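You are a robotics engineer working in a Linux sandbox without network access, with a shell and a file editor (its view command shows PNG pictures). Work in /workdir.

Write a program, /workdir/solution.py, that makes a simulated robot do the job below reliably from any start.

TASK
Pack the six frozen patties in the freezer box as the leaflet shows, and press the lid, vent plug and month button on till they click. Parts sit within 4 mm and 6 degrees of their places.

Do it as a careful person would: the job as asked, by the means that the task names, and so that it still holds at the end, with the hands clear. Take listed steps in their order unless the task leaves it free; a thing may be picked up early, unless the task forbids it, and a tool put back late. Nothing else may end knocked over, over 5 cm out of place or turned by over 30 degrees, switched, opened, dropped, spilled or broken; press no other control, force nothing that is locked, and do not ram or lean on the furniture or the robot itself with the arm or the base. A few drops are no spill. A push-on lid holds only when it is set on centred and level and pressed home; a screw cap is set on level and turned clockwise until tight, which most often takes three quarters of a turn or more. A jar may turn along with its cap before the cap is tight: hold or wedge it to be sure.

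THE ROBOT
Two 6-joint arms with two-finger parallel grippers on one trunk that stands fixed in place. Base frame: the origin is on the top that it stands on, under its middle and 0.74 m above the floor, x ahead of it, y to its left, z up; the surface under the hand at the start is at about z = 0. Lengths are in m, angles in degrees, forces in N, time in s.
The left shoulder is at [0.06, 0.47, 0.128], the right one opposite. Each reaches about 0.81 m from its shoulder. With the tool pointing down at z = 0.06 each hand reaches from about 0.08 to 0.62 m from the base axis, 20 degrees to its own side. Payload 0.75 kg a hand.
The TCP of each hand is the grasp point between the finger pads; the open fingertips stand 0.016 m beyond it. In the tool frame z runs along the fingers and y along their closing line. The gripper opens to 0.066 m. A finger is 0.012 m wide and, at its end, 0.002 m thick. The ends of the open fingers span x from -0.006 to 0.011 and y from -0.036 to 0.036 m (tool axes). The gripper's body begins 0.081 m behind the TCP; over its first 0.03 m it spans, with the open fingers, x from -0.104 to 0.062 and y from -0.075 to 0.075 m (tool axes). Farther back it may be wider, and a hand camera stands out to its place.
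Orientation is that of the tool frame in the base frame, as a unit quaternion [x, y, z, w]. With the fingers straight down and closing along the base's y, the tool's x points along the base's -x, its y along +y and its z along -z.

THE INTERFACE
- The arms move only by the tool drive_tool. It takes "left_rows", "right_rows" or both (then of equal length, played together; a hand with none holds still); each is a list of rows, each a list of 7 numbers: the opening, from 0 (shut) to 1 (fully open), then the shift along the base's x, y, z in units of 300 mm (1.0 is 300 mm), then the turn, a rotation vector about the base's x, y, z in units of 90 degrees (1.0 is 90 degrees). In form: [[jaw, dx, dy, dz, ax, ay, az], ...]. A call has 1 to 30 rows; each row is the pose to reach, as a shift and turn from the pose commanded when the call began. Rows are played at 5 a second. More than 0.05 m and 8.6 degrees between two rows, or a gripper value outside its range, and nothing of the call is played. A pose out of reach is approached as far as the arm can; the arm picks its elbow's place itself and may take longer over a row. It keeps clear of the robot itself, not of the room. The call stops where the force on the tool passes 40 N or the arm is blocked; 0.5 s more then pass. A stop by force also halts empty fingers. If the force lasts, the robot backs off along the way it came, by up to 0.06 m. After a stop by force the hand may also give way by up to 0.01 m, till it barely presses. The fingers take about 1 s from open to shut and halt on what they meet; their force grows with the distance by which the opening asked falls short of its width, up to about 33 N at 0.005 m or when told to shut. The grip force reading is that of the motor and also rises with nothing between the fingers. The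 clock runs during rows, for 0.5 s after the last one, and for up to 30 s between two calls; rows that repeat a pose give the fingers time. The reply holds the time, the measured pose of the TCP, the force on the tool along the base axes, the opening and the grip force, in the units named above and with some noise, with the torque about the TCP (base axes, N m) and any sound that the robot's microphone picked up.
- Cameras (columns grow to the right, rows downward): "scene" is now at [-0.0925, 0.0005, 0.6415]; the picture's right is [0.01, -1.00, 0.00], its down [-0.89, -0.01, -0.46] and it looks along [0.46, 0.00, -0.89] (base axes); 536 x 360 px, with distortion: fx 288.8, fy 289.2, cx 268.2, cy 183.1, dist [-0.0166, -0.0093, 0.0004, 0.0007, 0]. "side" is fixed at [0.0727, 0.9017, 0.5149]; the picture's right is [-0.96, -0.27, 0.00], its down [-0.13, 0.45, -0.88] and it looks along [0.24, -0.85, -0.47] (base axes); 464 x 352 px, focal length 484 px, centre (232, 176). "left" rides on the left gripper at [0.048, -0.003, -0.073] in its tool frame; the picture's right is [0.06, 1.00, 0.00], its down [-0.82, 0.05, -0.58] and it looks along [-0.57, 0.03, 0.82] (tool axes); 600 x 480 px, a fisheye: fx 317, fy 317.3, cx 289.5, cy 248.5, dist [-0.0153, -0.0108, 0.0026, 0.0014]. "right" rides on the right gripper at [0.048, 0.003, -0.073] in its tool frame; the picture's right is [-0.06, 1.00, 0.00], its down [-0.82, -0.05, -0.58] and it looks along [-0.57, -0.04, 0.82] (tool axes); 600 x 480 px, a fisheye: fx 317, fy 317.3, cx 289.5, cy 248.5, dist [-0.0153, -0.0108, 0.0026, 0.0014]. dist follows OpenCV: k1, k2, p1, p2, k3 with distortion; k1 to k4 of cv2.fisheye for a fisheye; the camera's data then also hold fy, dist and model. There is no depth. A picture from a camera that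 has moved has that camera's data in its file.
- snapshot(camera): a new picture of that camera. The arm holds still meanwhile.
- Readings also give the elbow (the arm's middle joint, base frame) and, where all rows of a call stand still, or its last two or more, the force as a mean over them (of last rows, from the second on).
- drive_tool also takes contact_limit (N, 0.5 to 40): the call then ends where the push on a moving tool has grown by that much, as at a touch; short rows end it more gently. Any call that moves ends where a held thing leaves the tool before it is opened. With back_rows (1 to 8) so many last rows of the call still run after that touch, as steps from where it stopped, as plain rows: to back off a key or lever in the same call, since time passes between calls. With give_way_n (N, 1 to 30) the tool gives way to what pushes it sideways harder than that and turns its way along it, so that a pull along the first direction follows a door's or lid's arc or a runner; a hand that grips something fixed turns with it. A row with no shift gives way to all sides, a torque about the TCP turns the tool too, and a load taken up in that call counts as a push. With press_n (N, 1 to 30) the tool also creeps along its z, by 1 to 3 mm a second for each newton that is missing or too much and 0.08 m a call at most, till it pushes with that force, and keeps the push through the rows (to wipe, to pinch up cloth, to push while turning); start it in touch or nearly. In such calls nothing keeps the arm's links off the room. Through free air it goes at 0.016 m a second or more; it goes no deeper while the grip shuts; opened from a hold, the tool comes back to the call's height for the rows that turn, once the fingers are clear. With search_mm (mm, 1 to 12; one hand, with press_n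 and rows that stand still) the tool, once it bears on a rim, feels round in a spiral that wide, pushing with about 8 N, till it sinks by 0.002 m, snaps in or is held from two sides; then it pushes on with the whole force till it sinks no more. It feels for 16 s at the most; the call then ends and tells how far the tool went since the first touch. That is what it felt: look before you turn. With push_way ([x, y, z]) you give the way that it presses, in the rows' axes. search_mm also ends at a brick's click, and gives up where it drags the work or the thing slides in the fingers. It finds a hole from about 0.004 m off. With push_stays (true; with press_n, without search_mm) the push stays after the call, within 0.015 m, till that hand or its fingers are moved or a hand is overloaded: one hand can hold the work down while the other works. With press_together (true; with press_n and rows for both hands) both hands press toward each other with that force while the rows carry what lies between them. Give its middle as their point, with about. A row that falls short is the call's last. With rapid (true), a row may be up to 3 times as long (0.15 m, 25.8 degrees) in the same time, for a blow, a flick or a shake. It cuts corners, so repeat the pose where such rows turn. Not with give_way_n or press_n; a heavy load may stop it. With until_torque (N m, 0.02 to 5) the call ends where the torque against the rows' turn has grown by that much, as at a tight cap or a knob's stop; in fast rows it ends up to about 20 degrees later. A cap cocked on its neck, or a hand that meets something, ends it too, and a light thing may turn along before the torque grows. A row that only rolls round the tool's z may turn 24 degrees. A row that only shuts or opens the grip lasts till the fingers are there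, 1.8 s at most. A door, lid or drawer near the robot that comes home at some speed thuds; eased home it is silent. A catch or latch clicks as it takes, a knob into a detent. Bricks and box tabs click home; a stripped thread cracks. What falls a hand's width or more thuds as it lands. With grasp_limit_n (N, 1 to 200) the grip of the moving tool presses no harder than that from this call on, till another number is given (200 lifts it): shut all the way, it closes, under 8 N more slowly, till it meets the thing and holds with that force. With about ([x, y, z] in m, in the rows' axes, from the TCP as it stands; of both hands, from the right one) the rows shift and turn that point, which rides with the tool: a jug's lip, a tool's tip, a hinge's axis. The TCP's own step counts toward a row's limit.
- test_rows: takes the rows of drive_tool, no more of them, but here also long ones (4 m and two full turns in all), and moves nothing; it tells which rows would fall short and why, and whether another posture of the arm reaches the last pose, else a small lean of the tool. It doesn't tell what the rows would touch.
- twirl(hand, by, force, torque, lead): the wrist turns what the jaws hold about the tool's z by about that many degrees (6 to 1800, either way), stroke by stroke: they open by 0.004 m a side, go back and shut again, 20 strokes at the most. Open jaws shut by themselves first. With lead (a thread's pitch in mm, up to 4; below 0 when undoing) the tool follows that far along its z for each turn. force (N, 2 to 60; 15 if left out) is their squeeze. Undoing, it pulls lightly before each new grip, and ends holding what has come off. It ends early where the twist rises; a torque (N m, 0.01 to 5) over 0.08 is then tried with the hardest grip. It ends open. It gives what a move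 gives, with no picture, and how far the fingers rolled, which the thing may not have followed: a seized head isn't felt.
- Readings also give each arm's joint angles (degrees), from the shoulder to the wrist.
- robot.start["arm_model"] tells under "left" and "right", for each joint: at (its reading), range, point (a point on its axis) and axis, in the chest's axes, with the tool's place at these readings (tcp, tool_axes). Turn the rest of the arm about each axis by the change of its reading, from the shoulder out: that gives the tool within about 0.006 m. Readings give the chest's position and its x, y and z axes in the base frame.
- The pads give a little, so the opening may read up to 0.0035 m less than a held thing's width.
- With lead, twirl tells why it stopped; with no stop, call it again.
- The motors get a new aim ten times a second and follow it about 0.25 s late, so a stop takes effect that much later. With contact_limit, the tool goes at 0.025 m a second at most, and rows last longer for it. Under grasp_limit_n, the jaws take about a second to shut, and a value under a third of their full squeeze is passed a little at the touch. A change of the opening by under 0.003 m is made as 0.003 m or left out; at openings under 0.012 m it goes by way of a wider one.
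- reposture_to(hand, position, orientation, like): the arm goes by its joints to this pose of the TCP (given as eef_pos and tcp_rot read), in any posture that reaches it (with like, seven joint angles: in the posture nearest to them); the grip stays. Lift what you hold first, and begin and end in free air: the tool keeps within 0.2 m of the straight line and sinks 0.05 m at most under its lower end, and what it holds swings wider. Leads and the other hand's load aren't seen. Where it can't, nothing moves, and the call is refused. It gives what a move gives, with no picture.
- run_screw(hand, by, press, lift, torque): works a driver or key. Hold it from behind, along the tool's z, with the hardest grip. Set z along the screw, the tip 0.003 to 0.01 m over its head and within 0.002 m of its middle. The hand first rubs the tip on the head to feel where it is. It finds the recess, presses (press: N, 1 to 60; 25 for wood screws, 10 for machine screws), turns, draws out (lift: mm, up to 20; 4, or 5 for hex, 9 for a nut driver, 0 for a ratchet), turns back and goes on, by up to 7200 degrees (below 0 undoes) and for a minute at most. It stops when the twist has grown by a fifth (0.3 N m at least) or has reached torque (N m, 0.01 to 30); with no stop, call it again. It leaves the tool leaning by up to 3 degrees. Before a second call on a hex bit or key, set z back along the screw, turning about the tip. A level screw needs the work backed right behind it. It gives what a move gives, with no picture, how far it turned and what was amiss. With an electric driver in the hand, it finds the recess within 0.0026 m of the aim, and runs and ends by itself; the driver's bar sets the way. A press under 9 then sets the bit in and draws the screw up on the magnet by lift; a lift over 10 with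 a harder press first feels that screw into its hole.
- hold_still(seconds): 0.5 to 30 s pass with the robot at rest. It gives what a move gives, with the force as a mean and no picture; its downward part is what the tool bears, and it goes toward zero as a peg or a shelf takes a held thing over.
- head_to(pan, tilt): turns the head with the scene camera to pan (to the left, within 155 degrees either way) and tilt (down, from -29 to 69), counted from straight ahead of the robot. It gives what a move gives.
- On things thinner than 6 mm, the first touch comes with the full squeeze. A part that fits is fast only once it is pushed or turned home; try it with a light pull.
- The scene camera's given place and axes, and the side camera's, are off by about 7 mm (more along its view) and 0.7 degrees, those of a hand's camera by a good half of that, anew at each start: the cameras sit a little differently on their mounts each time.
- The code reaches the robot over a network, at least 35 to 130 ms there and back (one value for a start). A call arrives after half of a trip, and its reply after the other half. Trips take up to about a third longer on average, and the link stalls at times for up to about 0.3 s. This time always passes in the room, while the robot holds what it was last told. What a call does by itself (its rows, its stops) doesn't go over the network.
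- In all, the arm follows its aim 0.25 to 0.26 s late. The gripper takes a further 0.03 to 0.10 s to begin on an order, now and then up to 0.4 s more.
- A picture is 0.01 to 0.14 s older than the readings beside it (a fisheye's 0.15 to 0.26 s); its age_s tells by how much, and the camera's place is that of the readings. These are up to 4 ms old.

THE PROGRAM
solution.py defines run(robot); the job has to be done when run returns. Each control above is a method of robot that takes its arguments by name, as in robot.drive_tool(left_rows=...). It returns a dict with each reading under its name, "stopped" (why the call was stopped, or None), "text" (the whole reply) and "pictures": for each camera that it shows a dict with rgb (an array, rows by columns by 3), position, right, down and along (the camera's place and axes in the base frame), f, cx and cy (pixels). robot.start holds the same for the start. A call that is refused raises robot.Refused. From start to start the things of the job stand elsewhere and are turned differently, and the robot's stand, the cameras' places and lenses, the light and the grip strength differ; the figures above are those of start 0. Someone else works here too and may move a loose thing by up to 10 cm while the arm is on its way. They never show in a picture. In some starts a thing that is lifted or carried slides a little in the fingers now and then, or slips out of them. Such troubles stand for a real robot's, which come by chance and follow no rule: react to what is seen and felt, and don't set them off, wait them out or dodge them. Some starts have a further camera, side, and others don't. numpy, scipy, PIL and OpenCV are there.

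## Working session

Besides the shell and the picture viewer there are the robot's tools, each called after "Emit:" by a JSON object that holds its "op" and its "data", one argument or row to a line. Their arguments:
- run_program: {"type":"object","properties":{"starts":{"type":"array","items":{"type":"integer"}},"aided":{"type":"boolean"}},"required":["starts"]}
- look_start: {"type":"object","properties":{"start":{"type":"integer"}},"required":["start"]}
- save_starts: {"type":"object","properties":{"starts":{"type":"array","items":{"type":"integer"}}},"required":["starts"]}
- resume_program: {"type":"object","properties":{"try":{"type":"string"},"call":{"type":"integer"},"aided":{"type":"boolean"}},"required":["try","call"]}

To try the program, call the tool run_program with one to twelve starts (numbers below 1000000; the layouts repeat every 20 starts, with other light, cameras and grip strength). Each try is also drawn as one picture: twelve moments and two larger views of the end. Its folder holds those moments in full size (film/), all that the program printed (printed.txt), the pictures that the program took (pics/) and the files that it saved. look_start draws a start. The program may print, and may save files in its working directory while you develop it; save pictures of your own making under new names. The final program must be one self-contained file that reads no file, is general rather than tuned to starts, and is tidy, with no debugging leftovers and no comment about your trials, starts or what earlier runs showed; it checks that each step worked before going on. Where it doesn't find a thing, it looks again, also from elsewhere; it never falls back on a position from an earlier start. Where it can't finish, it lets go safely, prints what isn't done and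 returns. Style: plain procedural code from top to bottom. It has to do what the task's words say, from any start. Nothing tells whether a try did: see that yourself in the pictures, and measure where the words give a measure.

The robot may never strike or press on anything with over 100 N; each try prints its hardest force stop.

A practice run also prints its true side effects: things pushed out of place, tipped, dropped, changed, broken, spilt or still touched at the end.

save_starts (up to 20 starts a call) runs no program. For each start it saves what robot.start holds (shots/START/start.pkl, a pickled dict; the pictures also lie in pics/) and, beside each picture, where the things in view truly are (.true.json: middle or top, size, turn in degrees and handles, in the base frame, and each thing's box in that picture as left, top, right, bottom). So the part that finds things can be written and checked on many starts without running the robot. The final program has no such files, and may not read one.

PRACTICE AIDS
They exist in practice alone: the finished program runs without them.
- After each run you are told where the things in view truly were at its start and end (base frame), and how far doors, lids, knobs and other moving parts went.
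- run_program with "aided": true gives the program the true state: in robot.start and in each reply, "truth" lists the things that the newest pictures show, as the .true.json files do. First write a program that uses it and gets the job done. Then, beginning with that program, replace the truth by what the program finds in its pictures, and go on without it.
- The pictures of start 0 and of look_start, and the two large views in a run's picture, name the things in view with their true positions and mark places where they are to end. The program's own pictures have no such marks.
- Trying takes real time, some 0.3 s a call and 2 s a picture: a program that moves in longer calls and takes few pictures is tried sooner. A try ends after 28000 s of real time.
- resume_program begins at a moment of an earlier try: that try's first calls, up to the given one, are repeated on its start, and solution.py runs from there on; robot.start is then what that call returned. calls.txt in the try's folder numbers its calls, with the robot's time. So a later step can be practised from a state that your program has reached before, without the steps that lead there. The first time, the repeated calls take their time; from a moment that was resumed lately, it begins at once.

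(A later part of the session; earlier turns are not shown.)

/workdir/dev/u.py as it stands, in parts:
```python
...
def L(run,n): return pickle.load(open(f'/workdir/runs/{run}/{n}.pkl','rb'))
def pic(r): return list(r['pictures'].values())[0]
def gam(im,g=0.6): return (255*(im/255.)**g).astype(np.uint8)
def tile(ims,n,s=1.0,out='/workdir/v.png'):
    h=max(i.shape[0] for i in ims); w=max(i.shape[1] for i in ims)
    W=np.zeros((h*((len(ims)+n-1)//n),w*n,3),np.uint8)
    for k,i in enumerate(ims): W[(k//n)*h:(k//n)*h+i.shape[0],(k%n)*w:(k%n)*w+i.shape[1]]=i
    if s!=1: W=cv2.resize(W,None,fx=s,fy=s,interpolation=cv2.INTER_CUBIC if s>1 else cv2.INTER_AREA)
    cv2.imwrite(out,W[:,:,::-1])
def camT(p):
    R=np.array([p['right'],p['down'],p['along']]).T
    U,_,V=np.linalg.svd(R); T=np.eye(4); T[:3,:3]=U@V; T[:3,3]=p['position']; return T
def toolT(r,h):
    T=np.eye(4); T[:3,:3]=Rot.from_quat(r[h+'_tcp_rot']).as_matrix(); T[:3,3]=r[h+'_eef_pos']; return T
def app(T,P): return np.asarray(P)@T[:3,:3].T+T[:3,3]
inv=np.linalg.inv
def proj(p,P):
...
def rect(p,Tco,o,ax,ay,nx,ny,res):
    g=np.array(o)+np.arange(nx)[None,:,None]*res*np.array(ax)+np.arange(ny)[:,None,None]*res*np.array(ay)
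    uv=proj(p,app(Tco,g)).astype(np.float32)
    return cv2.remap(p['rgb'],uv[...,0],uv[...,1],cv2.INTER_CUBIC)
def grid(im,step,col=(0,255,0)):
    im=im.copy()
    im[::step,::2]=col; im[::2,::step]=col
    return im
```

View /workdir/v.png

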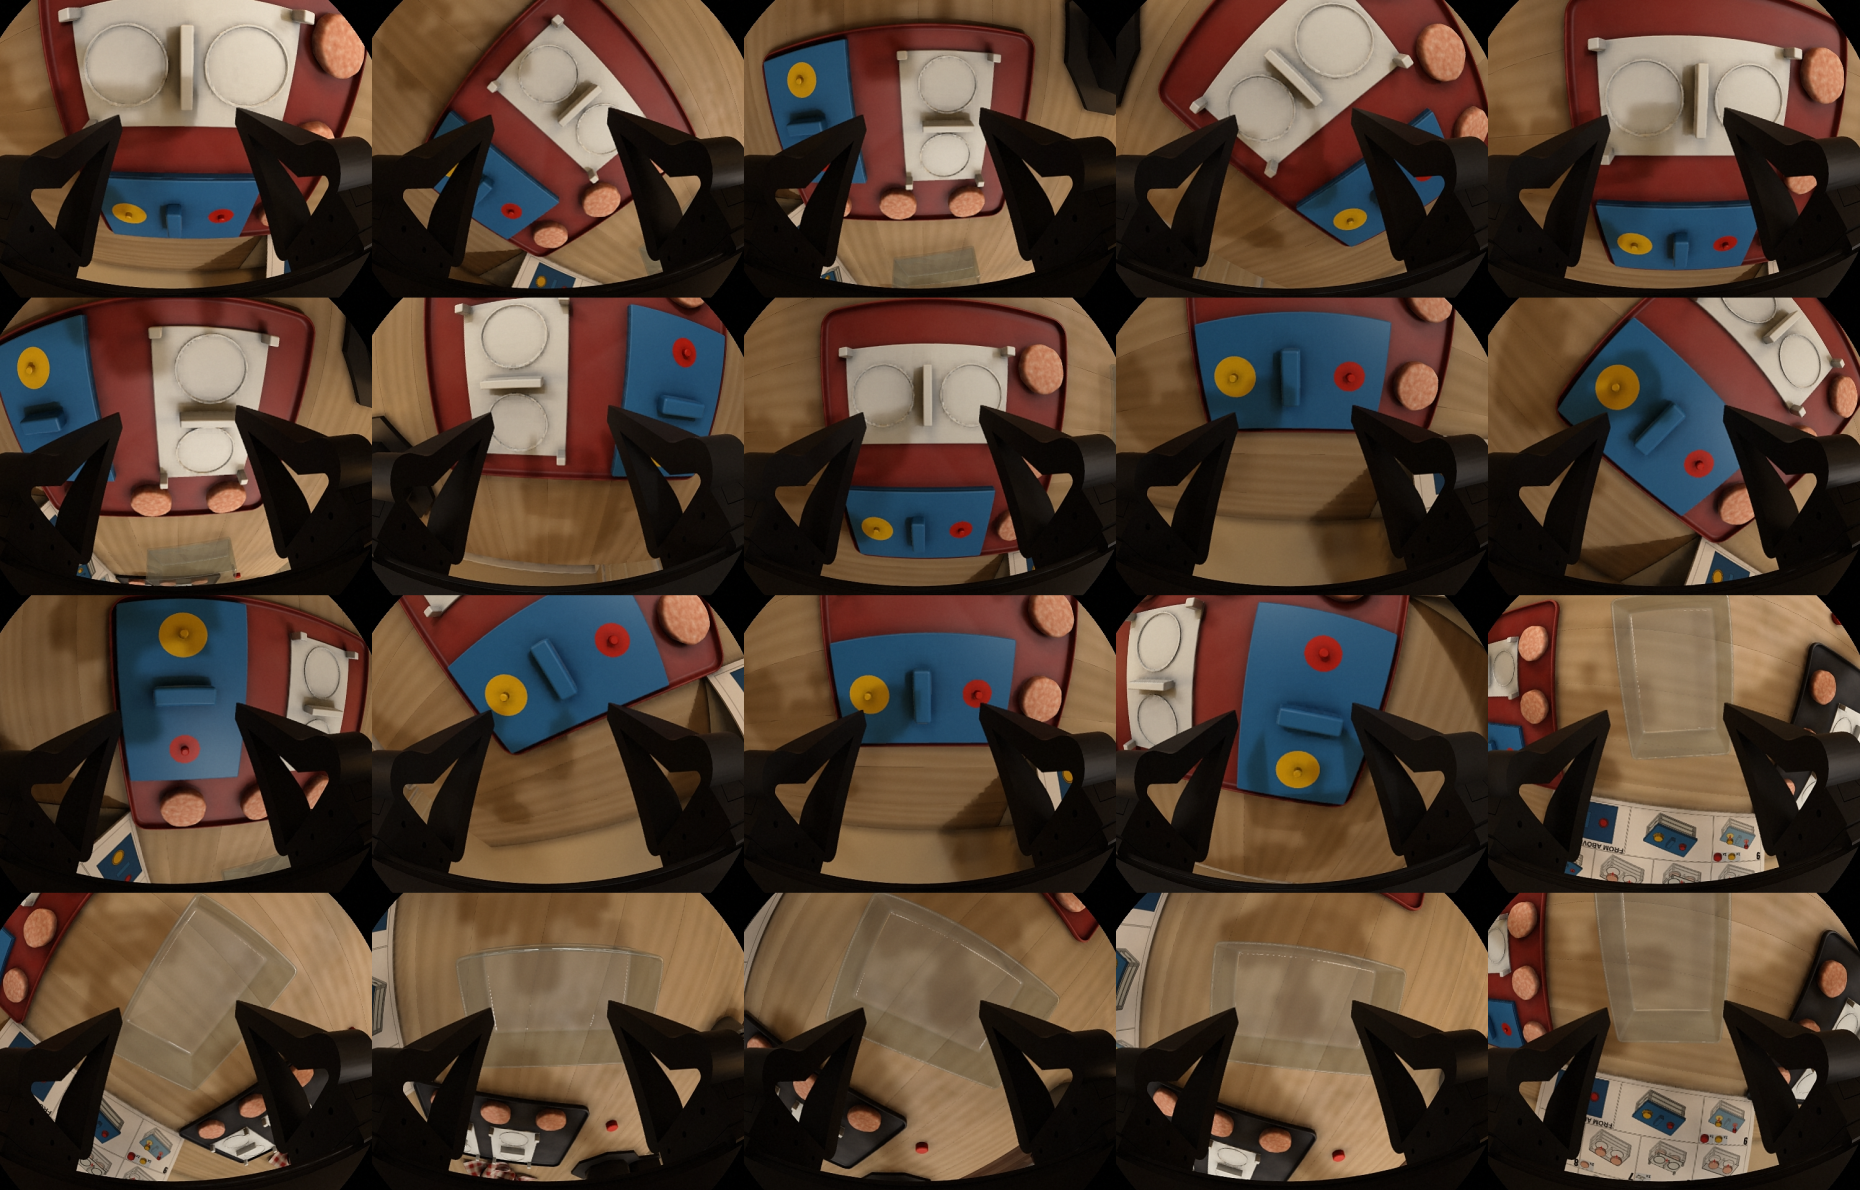

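```bash
cd /workdir; python3 -c "
import sys; sys.path.insert(0,'dev')
from u import *
R='004_start0'
a=pic(L(R,'cal_right_0'))['rgb'][0:240,70:530]
b=pic(L(R,'cal_right_17'))['rgb'][0:320,110:570]
c=pic(L(R,'cal_right_13'))['rgb'][0:350,150:500]
d=pic(L(R,'cal_right_6'))['rgb'][0:300,100:560]
tile([a,d,b,c],2,2.0)
"
```

```text
(no output)
```

View /workdir/v.png

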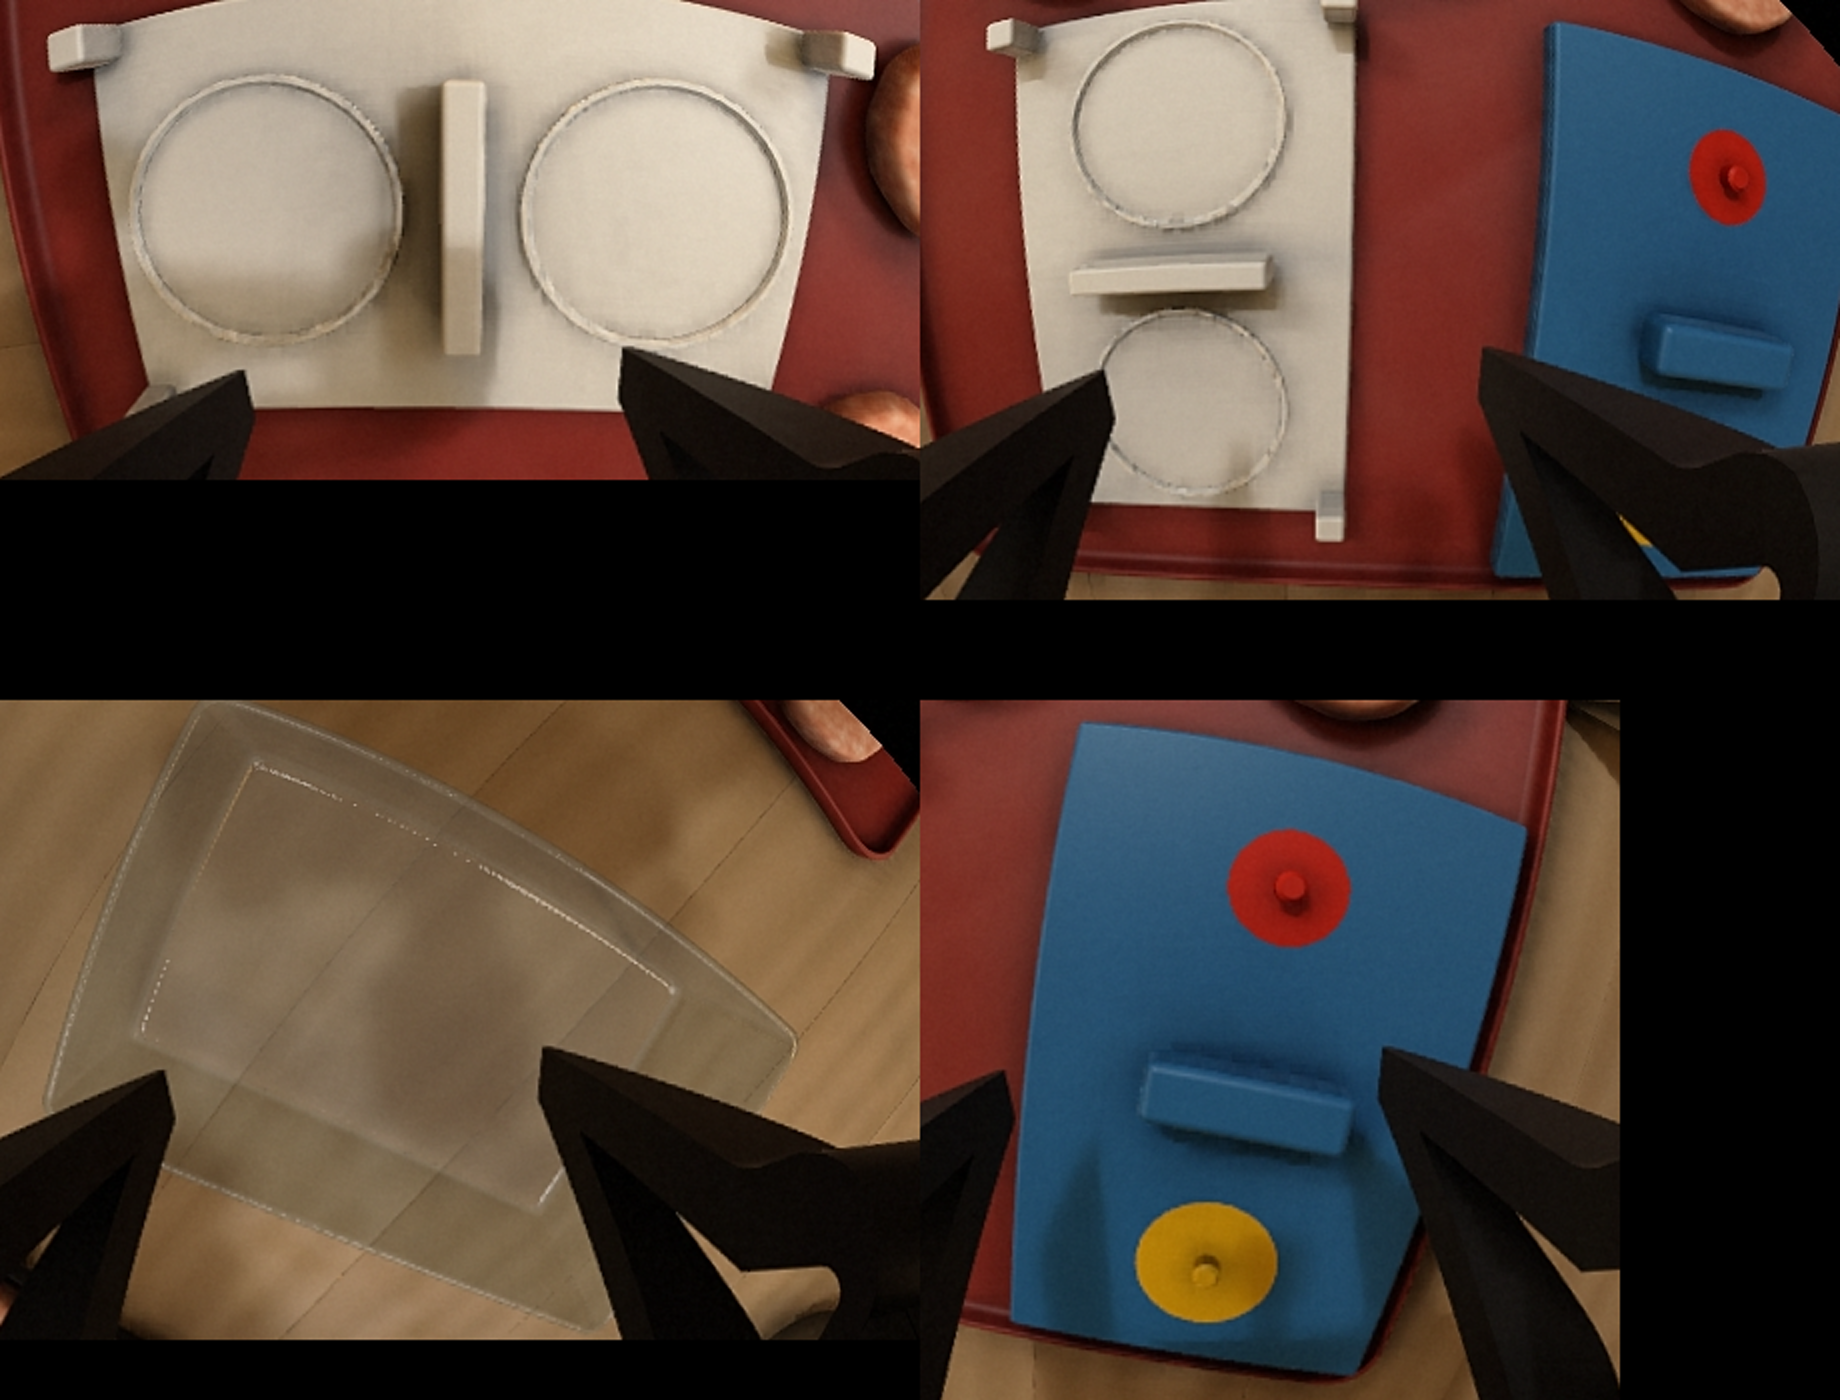

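```bash
cd /workdir; cat > dev/fingcal.py <<'EOF'
import sys; sys.path.insert(0,'/workdir/dev')
from u import *
from scipy.optimize import least_squares
data=[] # (group, pic, Tct nominal, opening)
g=0
for R in ['004_start0','004_start20']:
    for h in ['left','right']:
        for j in [10,8,6,4,2]:
            r=L(R,f'fing_{h}_{j}'); p=pic(r)
            data.append((g,p,inv(camT(p))@toolT(r['last'],h),r['last'][h+'_opening']))
        g+=1
for s in range(1,20):
    d=pickle.load(open(f'/workdir/shots/{s}/start.pkl','rb'))
    for h in ['left','right']:
        p=d['pictures'][h]; data.append((g,p,inv(camT(p))@toolT(d,h),d[h+'_opening'])); g+=1
for k in [0,5,20,21,22,23]: print(np.round(inv(data[k][2]),4)[:3].tolist())
def pts(q,w):
    A=np.array([q[0],q[1],0.016]);A0=np.array([q[0],0,0.016]);B=np.array([q[2],0,0.016]);B2=np.array([q[3],0,0.012]);C=np.array([q[4],0,-0.035]);D=np.array([q[5],q[6],-0.02])
    P=[];T=[];O=[];I=[]
    for s in (1,-1):
        m=np.array([1,s,1]);o=np.array([0,s*w/2,0])
        for i,(a,b,n,out) in enumerate([(A0,B,6,[0,-1,1]),(B2,C,24,[-1,-1,0]),(A,D,20,[0,1,1])]):
            for t in np.linspace(.15,.85,n) if i==0 else np.linspace(.06,.95,n):
                P.append((a+(b-a)*t)*m+o);T.append((b-a)*m);O.append(np.array(out)*m);I.append(i)
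    return np.array(P),np.array(T),np.array(O,float),np.array(I)
def geo(p,Tct,m,q,w):
    P,T,O,I=pts(q,w); M=np.eye(4); M[:3,:3]=Rot.from_rotvec(m[3:6]).as_matrix()
    f=lambda X:proj(p,app(M@Tct,X-m[:3]))
    uv=f(P);t=f(P+T*1e-3)-uv;t/=np.linalg.norm(t,axis=1)[:,None];n=np.c_[-t[:,1],t[:,0]]
    n*=np.sign(((f(P+O*1e-4)-uv)*n).sum(1))[:,None]
    return uv,n,I
def samp(im,uv): return cv2.remap(im,uv[...,0].astype(np.float32),uv[...,1].astype(np.float32),cv2.INTER_LINEAR,borderMode=cv2.BORDER_REPLICATE)
q=np.array([0.006,0.002,-0.006,-0.008,-0.026,0.013,0.015])
M=np.zeros((g,6))
lum=[d[1]['rgb'].astype(np.float32).mean(2) for d in data]
seen=set()
for (gi,p,T,w),im in zip(data,lum):
    if gi in seen: continue
    seen.add(gi)
    uv,n,I=geo(p,T,M[gi],q,w); P=pts(q,w)[0]
    G=np.stack(np.meshgrid(*[np.arange(-.014,.0141,.001)]*3),-1).reshape(-1,1,3)
    U=proj(p,app(T,P[None]-G)); b=np.log(cv2.GaussianBlur(im,(0,0),1.5)+10)
    sc=np.clip(samp(b,U+3*n)-samp(b,U-3*n),0,1).mean(1)
    M[gi,:3]=G[sc.argmax(),0]
for it,Rg in enumerate([8,5,3,3]):
    obs=[]
    for (gi,p,T,w),im in zip(data,lum):
        uv,n,I=geo(p,T,M[gi],q,w); s=np.arange(-Rg,Rg+.01,.25)
        b=cv2.GaussianBlur(im,(0,0),1.0)
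        U=uv[:,None]+s[None,:,None]*n[:,None]
        d=samp(b,U+n[:,None])-samp(b,U-n[:,None]); k=d.argmax(1)
        ok=(d.max(1)>15)&(k>0)&(k<len(s)-1)
        obs.append((U[np.arange(len(k)),k],n,ok))
    def res(x):
        q=x[:7];M=x[7:].reshape(-1,6);o=[]
        for (gi,p,T,w),(u,n,ok) in zip(data,obs):
            uv=geo(p,T,M[gi],q,w)[0]; o.append((((uv-u)*n).sum(1))[ok]/0.5)
        o+= [(M[:,:3]/0.004).ravel(),(M[:,3:]/0.005).ravel(),[(q[0]-q[2]-0.012)/0.002,(q[0]+q[2])/0.0002]]
        return np.concatenate(o)
    from scipy.sparse import lil_matrix
    x0=np.r_[q,M.ravel()]; nr=len(res(x0)); Sp=lil_matrix((nr,len(x0))); a=0
    for (gi,p,T,w),(u,n,ok) in zip(data,obs):
        Sp[a:a+ok.sum(),:7]=1; Sp[a:a+ok.sum(),7+6*gi:13+6*gi]=1; a+=ok.sum()
    for o in (0,3):
        for gi in range(g):
            for c in range(3): Sp[a,7+6*gi+o+c]=1; a+=1
    Sp[a:,:7]=1
    from scipy.optimize._numdiff import approx_derivative
    for k in range(4):
        r=res(x0); J=approx_derivative(res,x0,method='2-point',abs_step=1e-6,sparsity=Sp).toarray()
        wt=1/(1+(r/(Rg/2))**2); wt[-(6*g+2):]=1
        x0=x0-np.linalg.solve(J.T@(J*wt[:,None]),J.T@(wt*r))
    q=x0[:7];M=x0[7:].reshape(-1,6); r=res(x0)[:-(6*g+2)]*.5
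    print(np.round(q*1000,2),'med',np.median(abs(r)),'rms',r.std())
print(np.round(np.c_[M[:,:3]*1000,np.degrees(M[:,3:])],2)[:12]); print(M.mean(0)*1000,M.std(0)*1000)
ims=[]
for k in [0,4,7,20,25,30]:
    gi,p,T,w=data[k]; uv,n,I=geo(p,T,M[gi],q,w); im=cv2.resize(gam(p['rgb']),None,fx=2,fy=2,interpolation=cv2.INTER_CUBIC)
    for u in uv: cv2.circle(im,tuple(np.round(u*2+.5).astype(int)),1,(0,255,0),-1)
    ims.append(im[280:900,150:1050])
tile(ims,2)
pickle.dump((q,M),open('/workdir/dev/fing.pkl','wb'))
EOF
time python3 dev/fingcal.py
```

```text
[[0.0579, -0.8152, -0.5763, 0.0477], [0.9983, 0.0463, 0.0348, -0.0036], [-0.0017, -0.5773, 0.8165, -0.0735]]
[[-0.0617, -0.8168, -0.5736, 0.046], [0.9981, -0.0495, -0.0369, 0.0032], [0.0017, -0.5748, 0.8183, -0.0724]]
[[0.0617, -0.8162, -0.5745, 0.0481], [0.9981, 0.0507, 0.035, -0.0035], [0.0005, -0.5756, 0.8178, -0.0739]]
[[-0.0597, -0.8162, -0.5747, 0.047], [0.9982, -0.0481, -0.0354, 0.0042], [0.0012, -0.5758, 0.8176, -0.0728]]
[[0.0597, -0.816, -0.5749, 0.0485], [0.9982, 0.0473, 0.0364, -0.0031], [-0.0025, -0.5761, 0.8174, -0.0737]]
[[-0.0602, -0.8155, -0.5756, 0.0464], [0.9982, -0.0497, -0.0339, 0.0032], [-0.001, -0.5766, 0.817, -0.0729]]
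[ 10.58   5.29 -10.62  -3.62 -10.24  17.62  21.16] med 0.3006212517020276 rms 2.2644108748029783
[  8.53   7.89  -8.51  -5.19 -12.87  15.8   22.93] med 0.2447580029923222 rms 1.2606524826612897
[  8.13   7.5   -8.09  -5.29 -13.    15.46  22.41] med 0.2288182854580484 rms 0.7764367621096565
[  8.08   7.21  -8.04  -5.24 -12.95  15.41  22.11] med 0.22322471173382424 rms 0.7162871015017956
[[-7.470e+00  8.800e-01  9.530e+00  1.900e-01 -2.400e-01 -1.400e-01]
 [ 1.720e+00  6.600e-01 -3.900e-01  6.300e-01  6.000e-02 -3.000e-02]
 [ 1.040e+00 -4.560e+00  8.870e+00  1.200e-01 -3.800e-01  1.030e+00]
 [-3.720e+00  2.490e+00  5.980e+00 -3.800e-01 -8.000e-02  3.500e-01]
 [-2.980e+00  4.200e-01  7.710e+00 -2.300e-01  9.000e-02  1.000e-02]
 [ 5.310e+00 -1.740e+00  4.920e+00 -5.600e-01 -3.800e-01 -1.000e-02]
 [-1.810e+00 -3.100e-01  6.710e+00  7.000e-02  8.700e-01  4.200e-01]
 [-2.900e-01 -2.360e+00  1.198e+01  7.000e-02 -3.400e-01  4.600e-01]
 [-3.320e+00 -6.690e+00  7.030e+00  5.300e-01  5.800e-01  5.000e-01]
 [ 3.000e-01  4.090e+00 -3.000e-01 -2.000e-01 -1.250e+00  1.200e-01]
 [-1.210e+00  5.180e+00  7.450e+00 -1.400e-01 -3.000e-02 -3.000e-02]
 [-1.900e+00 -7.300e-01  4.680e+00 -1.700e-01 -2.200e-01  3.300e-01]]
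[-0.71879319 -0.12793572  6.62336821 -0.81410233 -2.77980114  0.77886574] [3.05619299 2.43175467 3.57645927 5.07162361 8.04360732 5.83959134]
real	0m17.528s
user	0m17.881s
sys	0m1.808s
```

View /workdir/v.png

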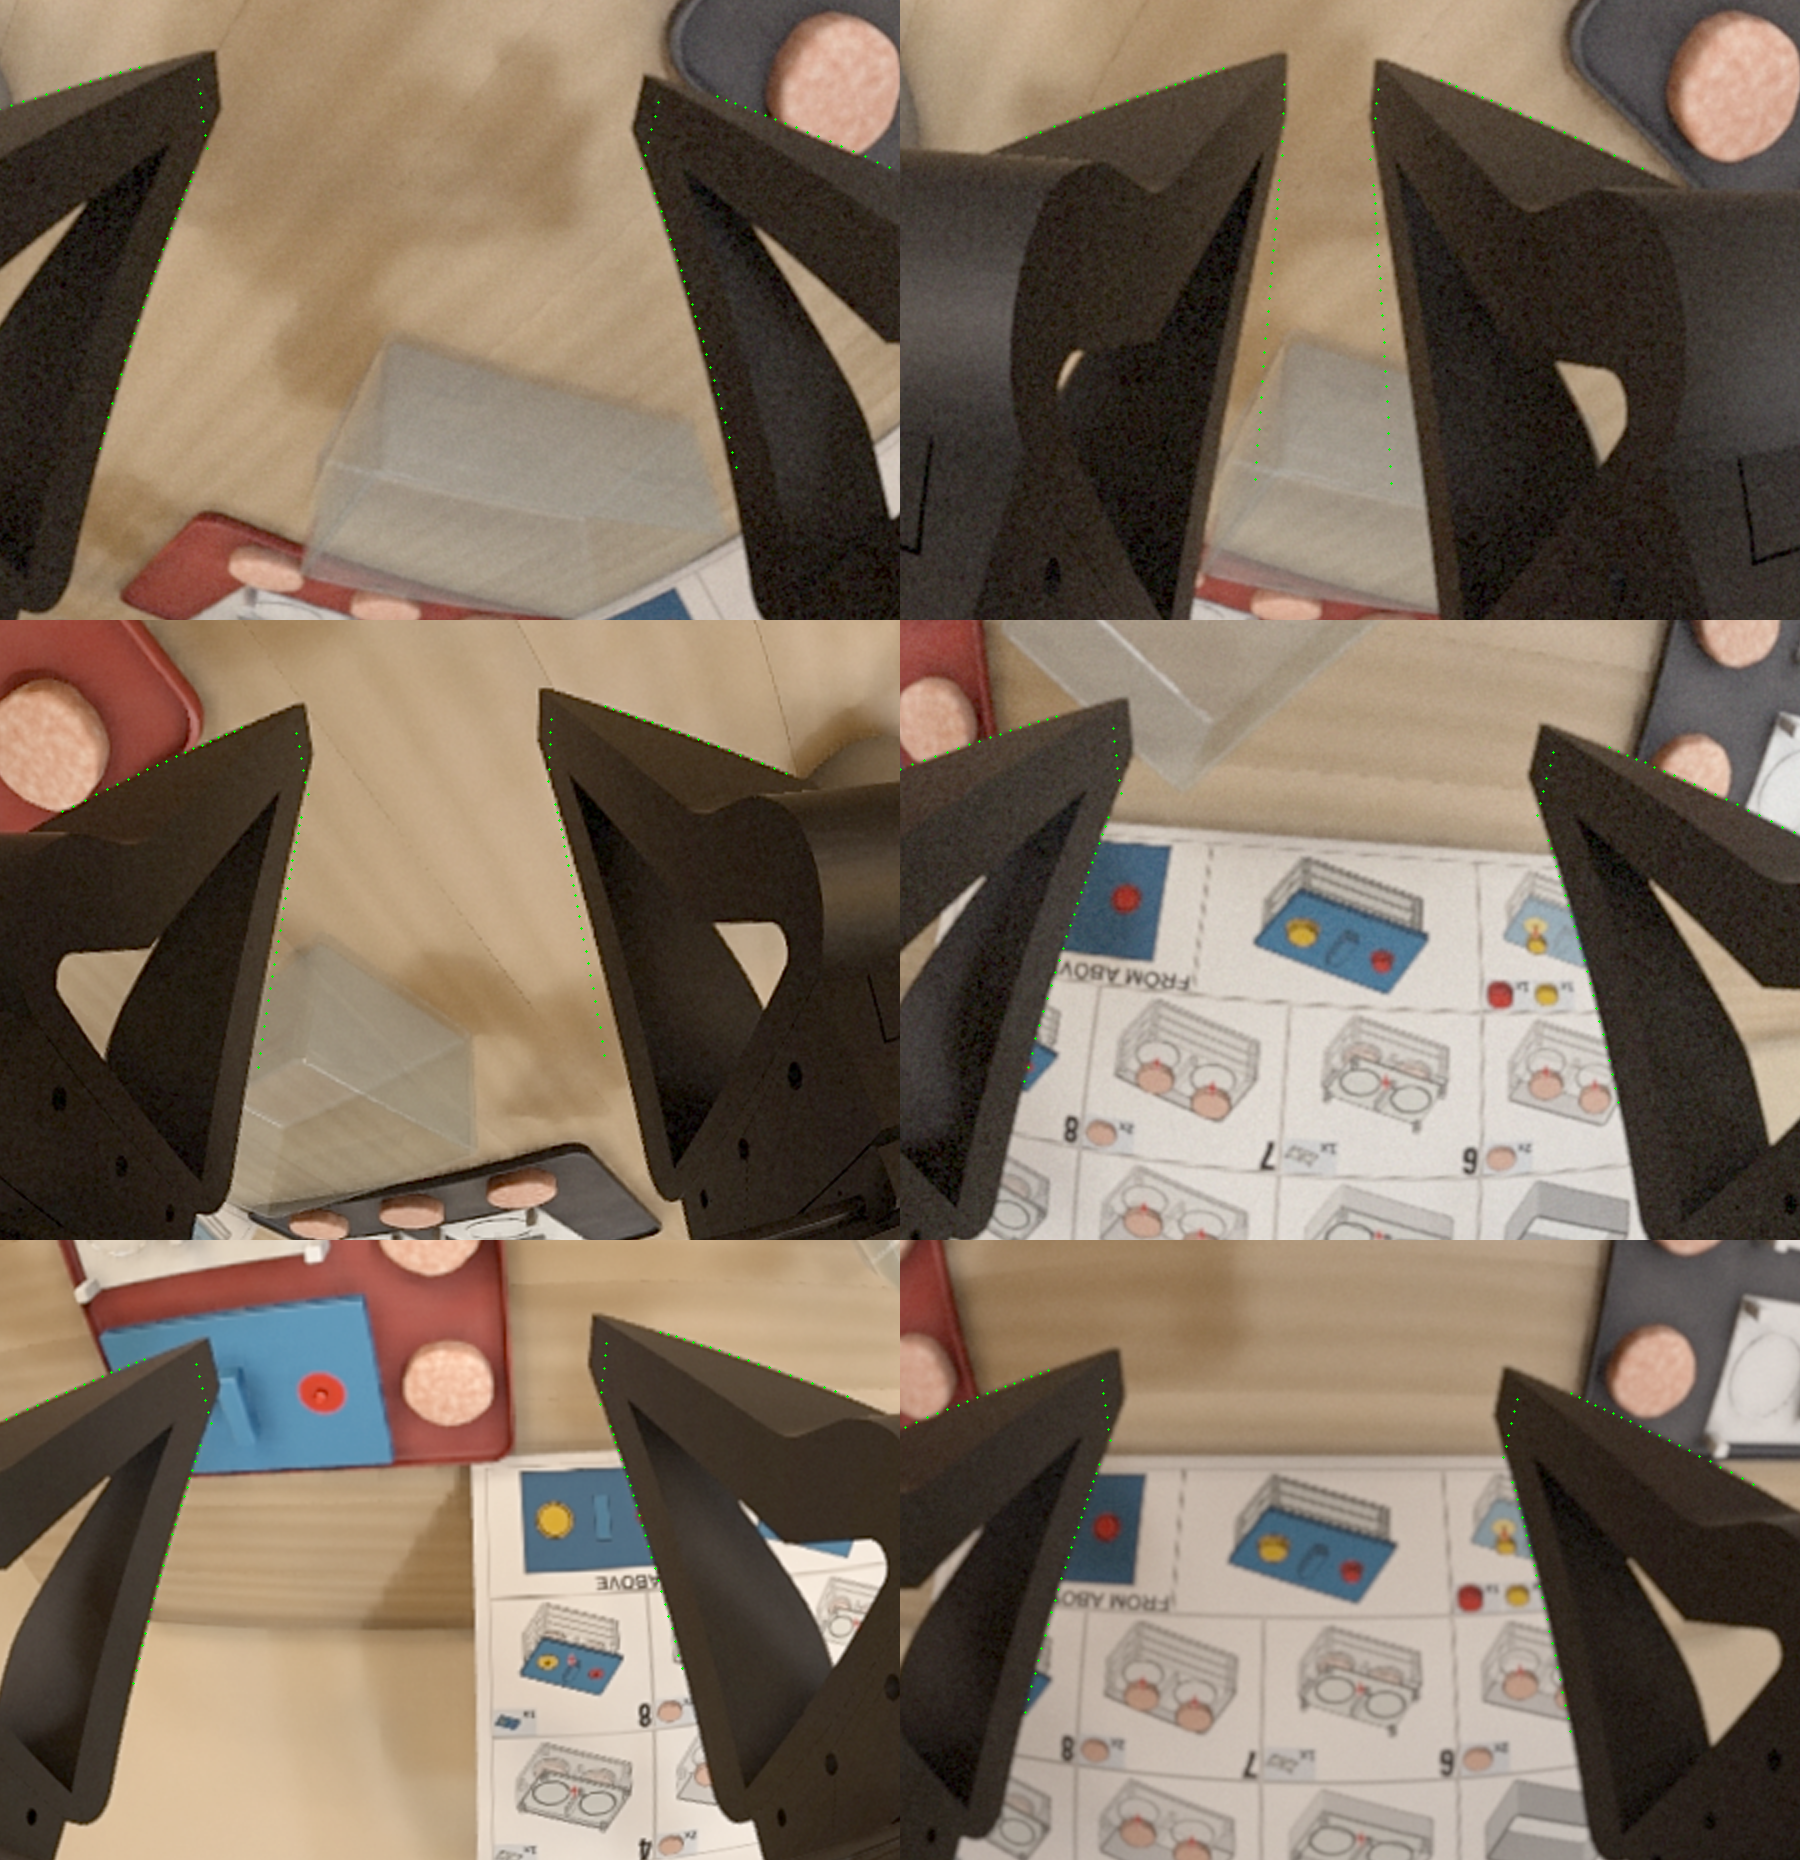

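```bash
cd /workdir; cat >> dev/u.py <<'EOF'
def unproj(p,uv):
    uv=np.asarray(uv,float); a=(uv[...,0]-p['cx'])/p['f']; b=(uv[...,1]-p['cy'])/p.get('fy',p['f']); k=p.get('dist',[0]*5)
    if p.get('model')=='fisheye':
        d=np.hypot(a,b)+1e-12; t=d.copy()
        for _ in range(6): t2=t*t; t=d/(1+t2*(k[0]+t2*(k[1]+t2*(k[2]+t2*k[3]))))
        return np.stack([a/d*np.sin(t),b/d*np.sin(t),np.cos(t)],-1)
    v=np.stack([a,b,np.ones_like(a)],-1)
    for _ in range(6):
        e=uv-proj(p,v); v[...,0]+=e[...,0]/p['f']; v[...,1]+=e[...,1]/p['f']
    return v/np.linalg.norm(v,axis=-1,keepdims=True)
def samp(im,uv): return cv2.remap(im,uv[...,0].astype(np.float32),uv[...,1].astype(np.float32),cv2.INTER_LINEAR,borderMode=cv2.BORDER_REPLICATE)
EOF
cat > dev/f2.py <<'EOF'
import sys; sys.path.insert(0,'/workdir/dev')
from u import *
np.set_printoptions(suppress=True,linewidth=160)
# per picture: rays in tool axes; silhouettes as planes through the camera
for R in ['004_start0','004_start20']:
  for h in ['left','right']:
    rows=[]
    for j in [10,8,6,4,2]:
        r=L(R,f'fing_{h}_{j}'); p=pic(r); w=r['last'][h+'_opening']; Ttc=inv(toolT(r['last'],h))@camT(p)
        g=cv2.GaussianBlur(p['rgb'].astype(np.float32).mean(2),(0,0),.7)
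        # rectify on the tool plane z=0.016, 0.1 mm
        o=[-0.1,-0.1,0.016]; 
        im=rect(dict(p,rgb=g),inv(Ttc),o,[0,1,0],[1,0,0],2000,1400,.0001)
        m=(im<65).astype(np.uint8)
        n,lab=cv2.connectedComponents(m)
        out=[]
        for s in (-1,1):
            cs,_=cv2.findContours(m,cv2.RETR_EXTERNAL,cv2.CHAIN_APPROX_NONE)
            c=np.vstack([c[:,0] for c in cs if len(c)>800]).astype(float)*.1-100
            y,x=c[:,0],c[:,1]
            k=(s*y>0-3*(j<3)*0)&(abs(y-s*w*500)<14)&(x>-18)&(x<18)
            if j==2: k&=s*(y-np.median(y[(abs(x+25)<1)&(abs(y)<20)]))>-50
            y,x=y[k],x[k]
            a=np.argmax(x-s*y*0.6); b=np.argmax(-s*y-0.25*x*1.0-100*(x<x[a]-15))
            out+= [x[a],y[a],x[b],y[b]]
        print(R,h,w,np.round(out,1))
        if j==10 and h=='right' and R=='004_start0': cv2.imwrite('/workdir/v.png',grid(cv2.cvtColor(gam(np.clip(im,0,255)),cv2.COLOR_GRAY2BGR),100)[::-1][::2,::2])
EOF
python3 dev/f2.py
```

```text
004_start0 left 0.066 [ 14.1 -34.6   4.  -34.4  17.9  34.3   4.1  32.2]
004_start0 left 0.0531 [ 14.3 -28.2   4.1 -27.9  14.   25.8   3.9  25.4]
004_start0 left 0.0399 [ 14.3 -21.7   4.  -21.4  14.1  19.1   4.4  18.7]
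004_start0 left 0.0261 [ 14.5 -14.7   1.7 -14.7  14.1  12.1   4.1  11.6]
004_start0 left 0.0129 [14.4 -8.2 -0.6 -8.5 14.   5.4  1.   5.9]
004_start0 right 0.066 [ 17.9 -35.7   2.9 -29.8  10.3  29.1   1.3  28.8]
004_start0 right 0.0531 [ 17.8 -35.5   2.8 -23.9  10.4  23.4   1.5  23.1]
004_start0 right 0.0399 [ 10.3 -18.5   1.6 -18.2  10.3  17.5   1.6  17.3]
004_start0 right 0.0261 [ 10.1 -12.2   1.3 -12.1  10.3  11.2  -3.1  12. ]
004_start0 right 0.0129 [10.2 -6.4 -1.7 -6.9 10.4  5.6 -4.6  6.2]
004_start20 left 0.066 [  5.9 -31.2  -4.1 -30.9  17.9  37.3   2.9  37.2]
004_start20 left 0.053 [  5.9 -24.6  -4.3 -24.4  17.9  37.3   2.9  30.4]
004_start20 left 0.04 [  5.7 -17.7  -6.3 -17.9   5.3  24.2  -4.8  23.7]
004_start20 left 0.026 [  5.7 -10.7  -8.6 -11.1   5.2  16.7  -5.5  16.7]
004_start20 left 0.013 [ 5.7 -3.9 -9.  -4.2  5.5 10.1 -7.3 10.4]
004_start20 right 0.066 [ 17.9 -36.9   2.9 -34.1  11.1  29.3   1.9  29. ]
004_start20 right 0.053 [ 11.2 -28.2   2.1 -28.1  10.9  23.1   1.7  22.9]
004_start20 right 0.04 [ 11.1 -21.9   2.  -21.7  10.9  17.1   1.1  16.9]
004_start20 right 0.026 [ 11.  -15.    1.9 -15.   11.2  10.5  -3.8  11.1]
004_start20 right 0.013 [10.9 -8.9  0.4 -9.2 11.1  4.3 -3.8  4.7]
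```

View /workdir/v.png

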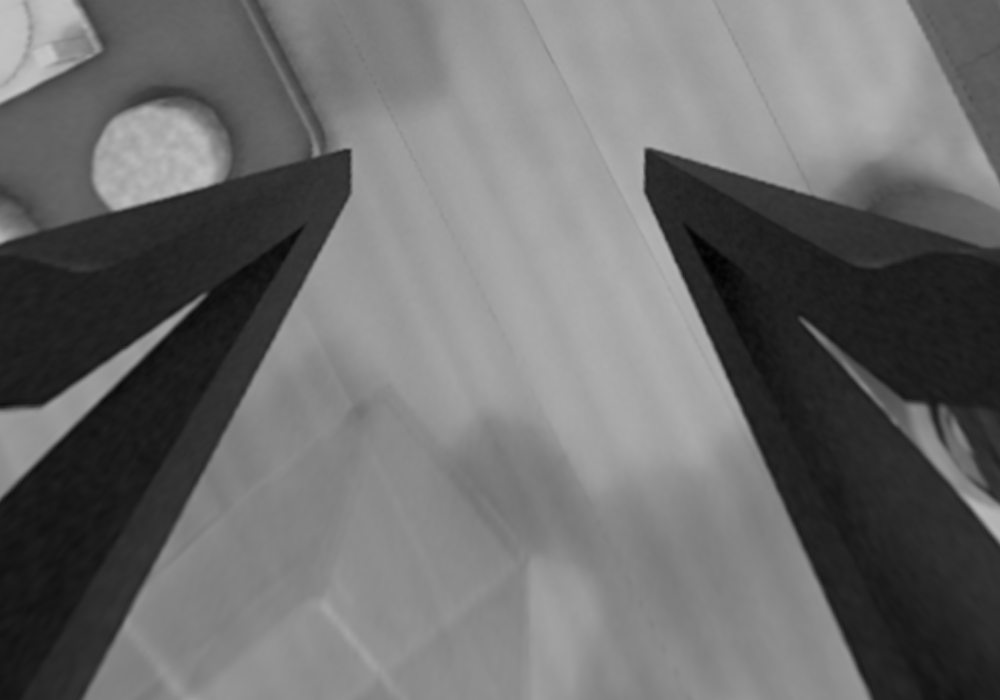

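```bash
cd /workdir; python3 - <<'EOF'
s=open('dev/fingcal.py').read()
s=s.replace("A=np.array([q[0],q[1],0.016]);A0=np.array([q[0],0,0.016]);B=np.array([q[2],0,0.016]);B2=np.array([q[3],0,0.012]);C=np.array([q[4],0,-0.035]);D=np.array([q[5],q[6],-0.02])",
"A=np.array([q[0],q[1]+0.0008,0.016]);A0=np.array([q[0],q[1],0.016]);B=np.array([q[2],q[1],0.016]);B2=B;C=np.array([q[4],q[3],-0.035]);D=np.array([q[5],q[6],-0.015])")
s=s.replace("q=np.array([0.006,0.002,-0.006,-0.008,-0.026,0.013,0.015])","q=np.array([0.0105,0.0,0.0005,0.0,-0.026,0.0155,0.013])")
s=s.replace("[(q[0]-q[2]-0.012)/0.002,(q[0]+q[2])/0.0002]","[(q[0]-q[2]-0.010)/0.002,(q[0]-0.0105)/0.01]")
s=s.replace("enumerate([8,5,3,3])","enumerate([12,8,5,3,3])").replace("import sys;","import numpy; numpy.set_printoptions(suppress=True); import sys;")
s=s.replace("for k in [0,5,20,21,22,23]: print","for k in []: print").replace("tile(ims,2)","tile(ims,3,.66)")
open('dev/fingcal.py','w').write(s)
EOF
python3 dev/fingcal.py
```

```text
[  8.89  -0.2    1.35   6.94 -34.12  14.19  16.17] med 0.48358280502730705 rms 3.364508381285586
[  8.18  -0.05  -2.2    5.11 -19.32  13.57  16.62] med 0.2705988956561235 rms 2.5092749824622906
[  7.99  -0.    -2.29   5.12 -20.67  13.57  16.25] med 0.19258967942987426 rms 0.44612148123434625
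[  8.    -0.01  -2.26   5.12 -20.7   13.55  16.34] med 0.21717516551916363 rms 0.33241413917020685
[  7.99  -0.01  -2.27   5.12 -20.68  13.57  16.26] med 0.23148598644555557 rms 0.33374150750328574
[[ -6.59   0.96   0.71   0.14  -0.15  -0.09]
 [  3.55   0.6  -10.81   0.88  -0.18  -0.23]
 [  0.95  -3.62   3.     0.23  -0.43   0.37]
 [ -1.95   2.67  -4.64  -0.18  -0.13   0.26]
 [ -2.2   -1.06  -0.5   -0.18  -0.63  -0.01]
 [  7.    -0.5   -4.58  -0.11   0.14  -0.1 ]
 [ -0.97  -2.17  -1.62   0.17  -0.01   0.47]
 [ -1.07   0.33   8.49   0.19   0.37  -0.05]
 [ -4.62  -6.48   5.14   0.45  -0.13   0.09]
 [  1.26   6.9   -8.91  -0.07   0.02   0.12]
 [ -2.2    3.27   3.89  -0.33  -0.39   0.31]
 [ -0.96   0.05  -3.78  -0.06   0.12   0.3 ]]
[ 0.0095088   0.27958865 -1.44138307  0.21279191 -1.39978533 -0.98322411] [3.59864946 2.77648797 5.51064696 5.01782163 4.12046993 6.27910301]
```

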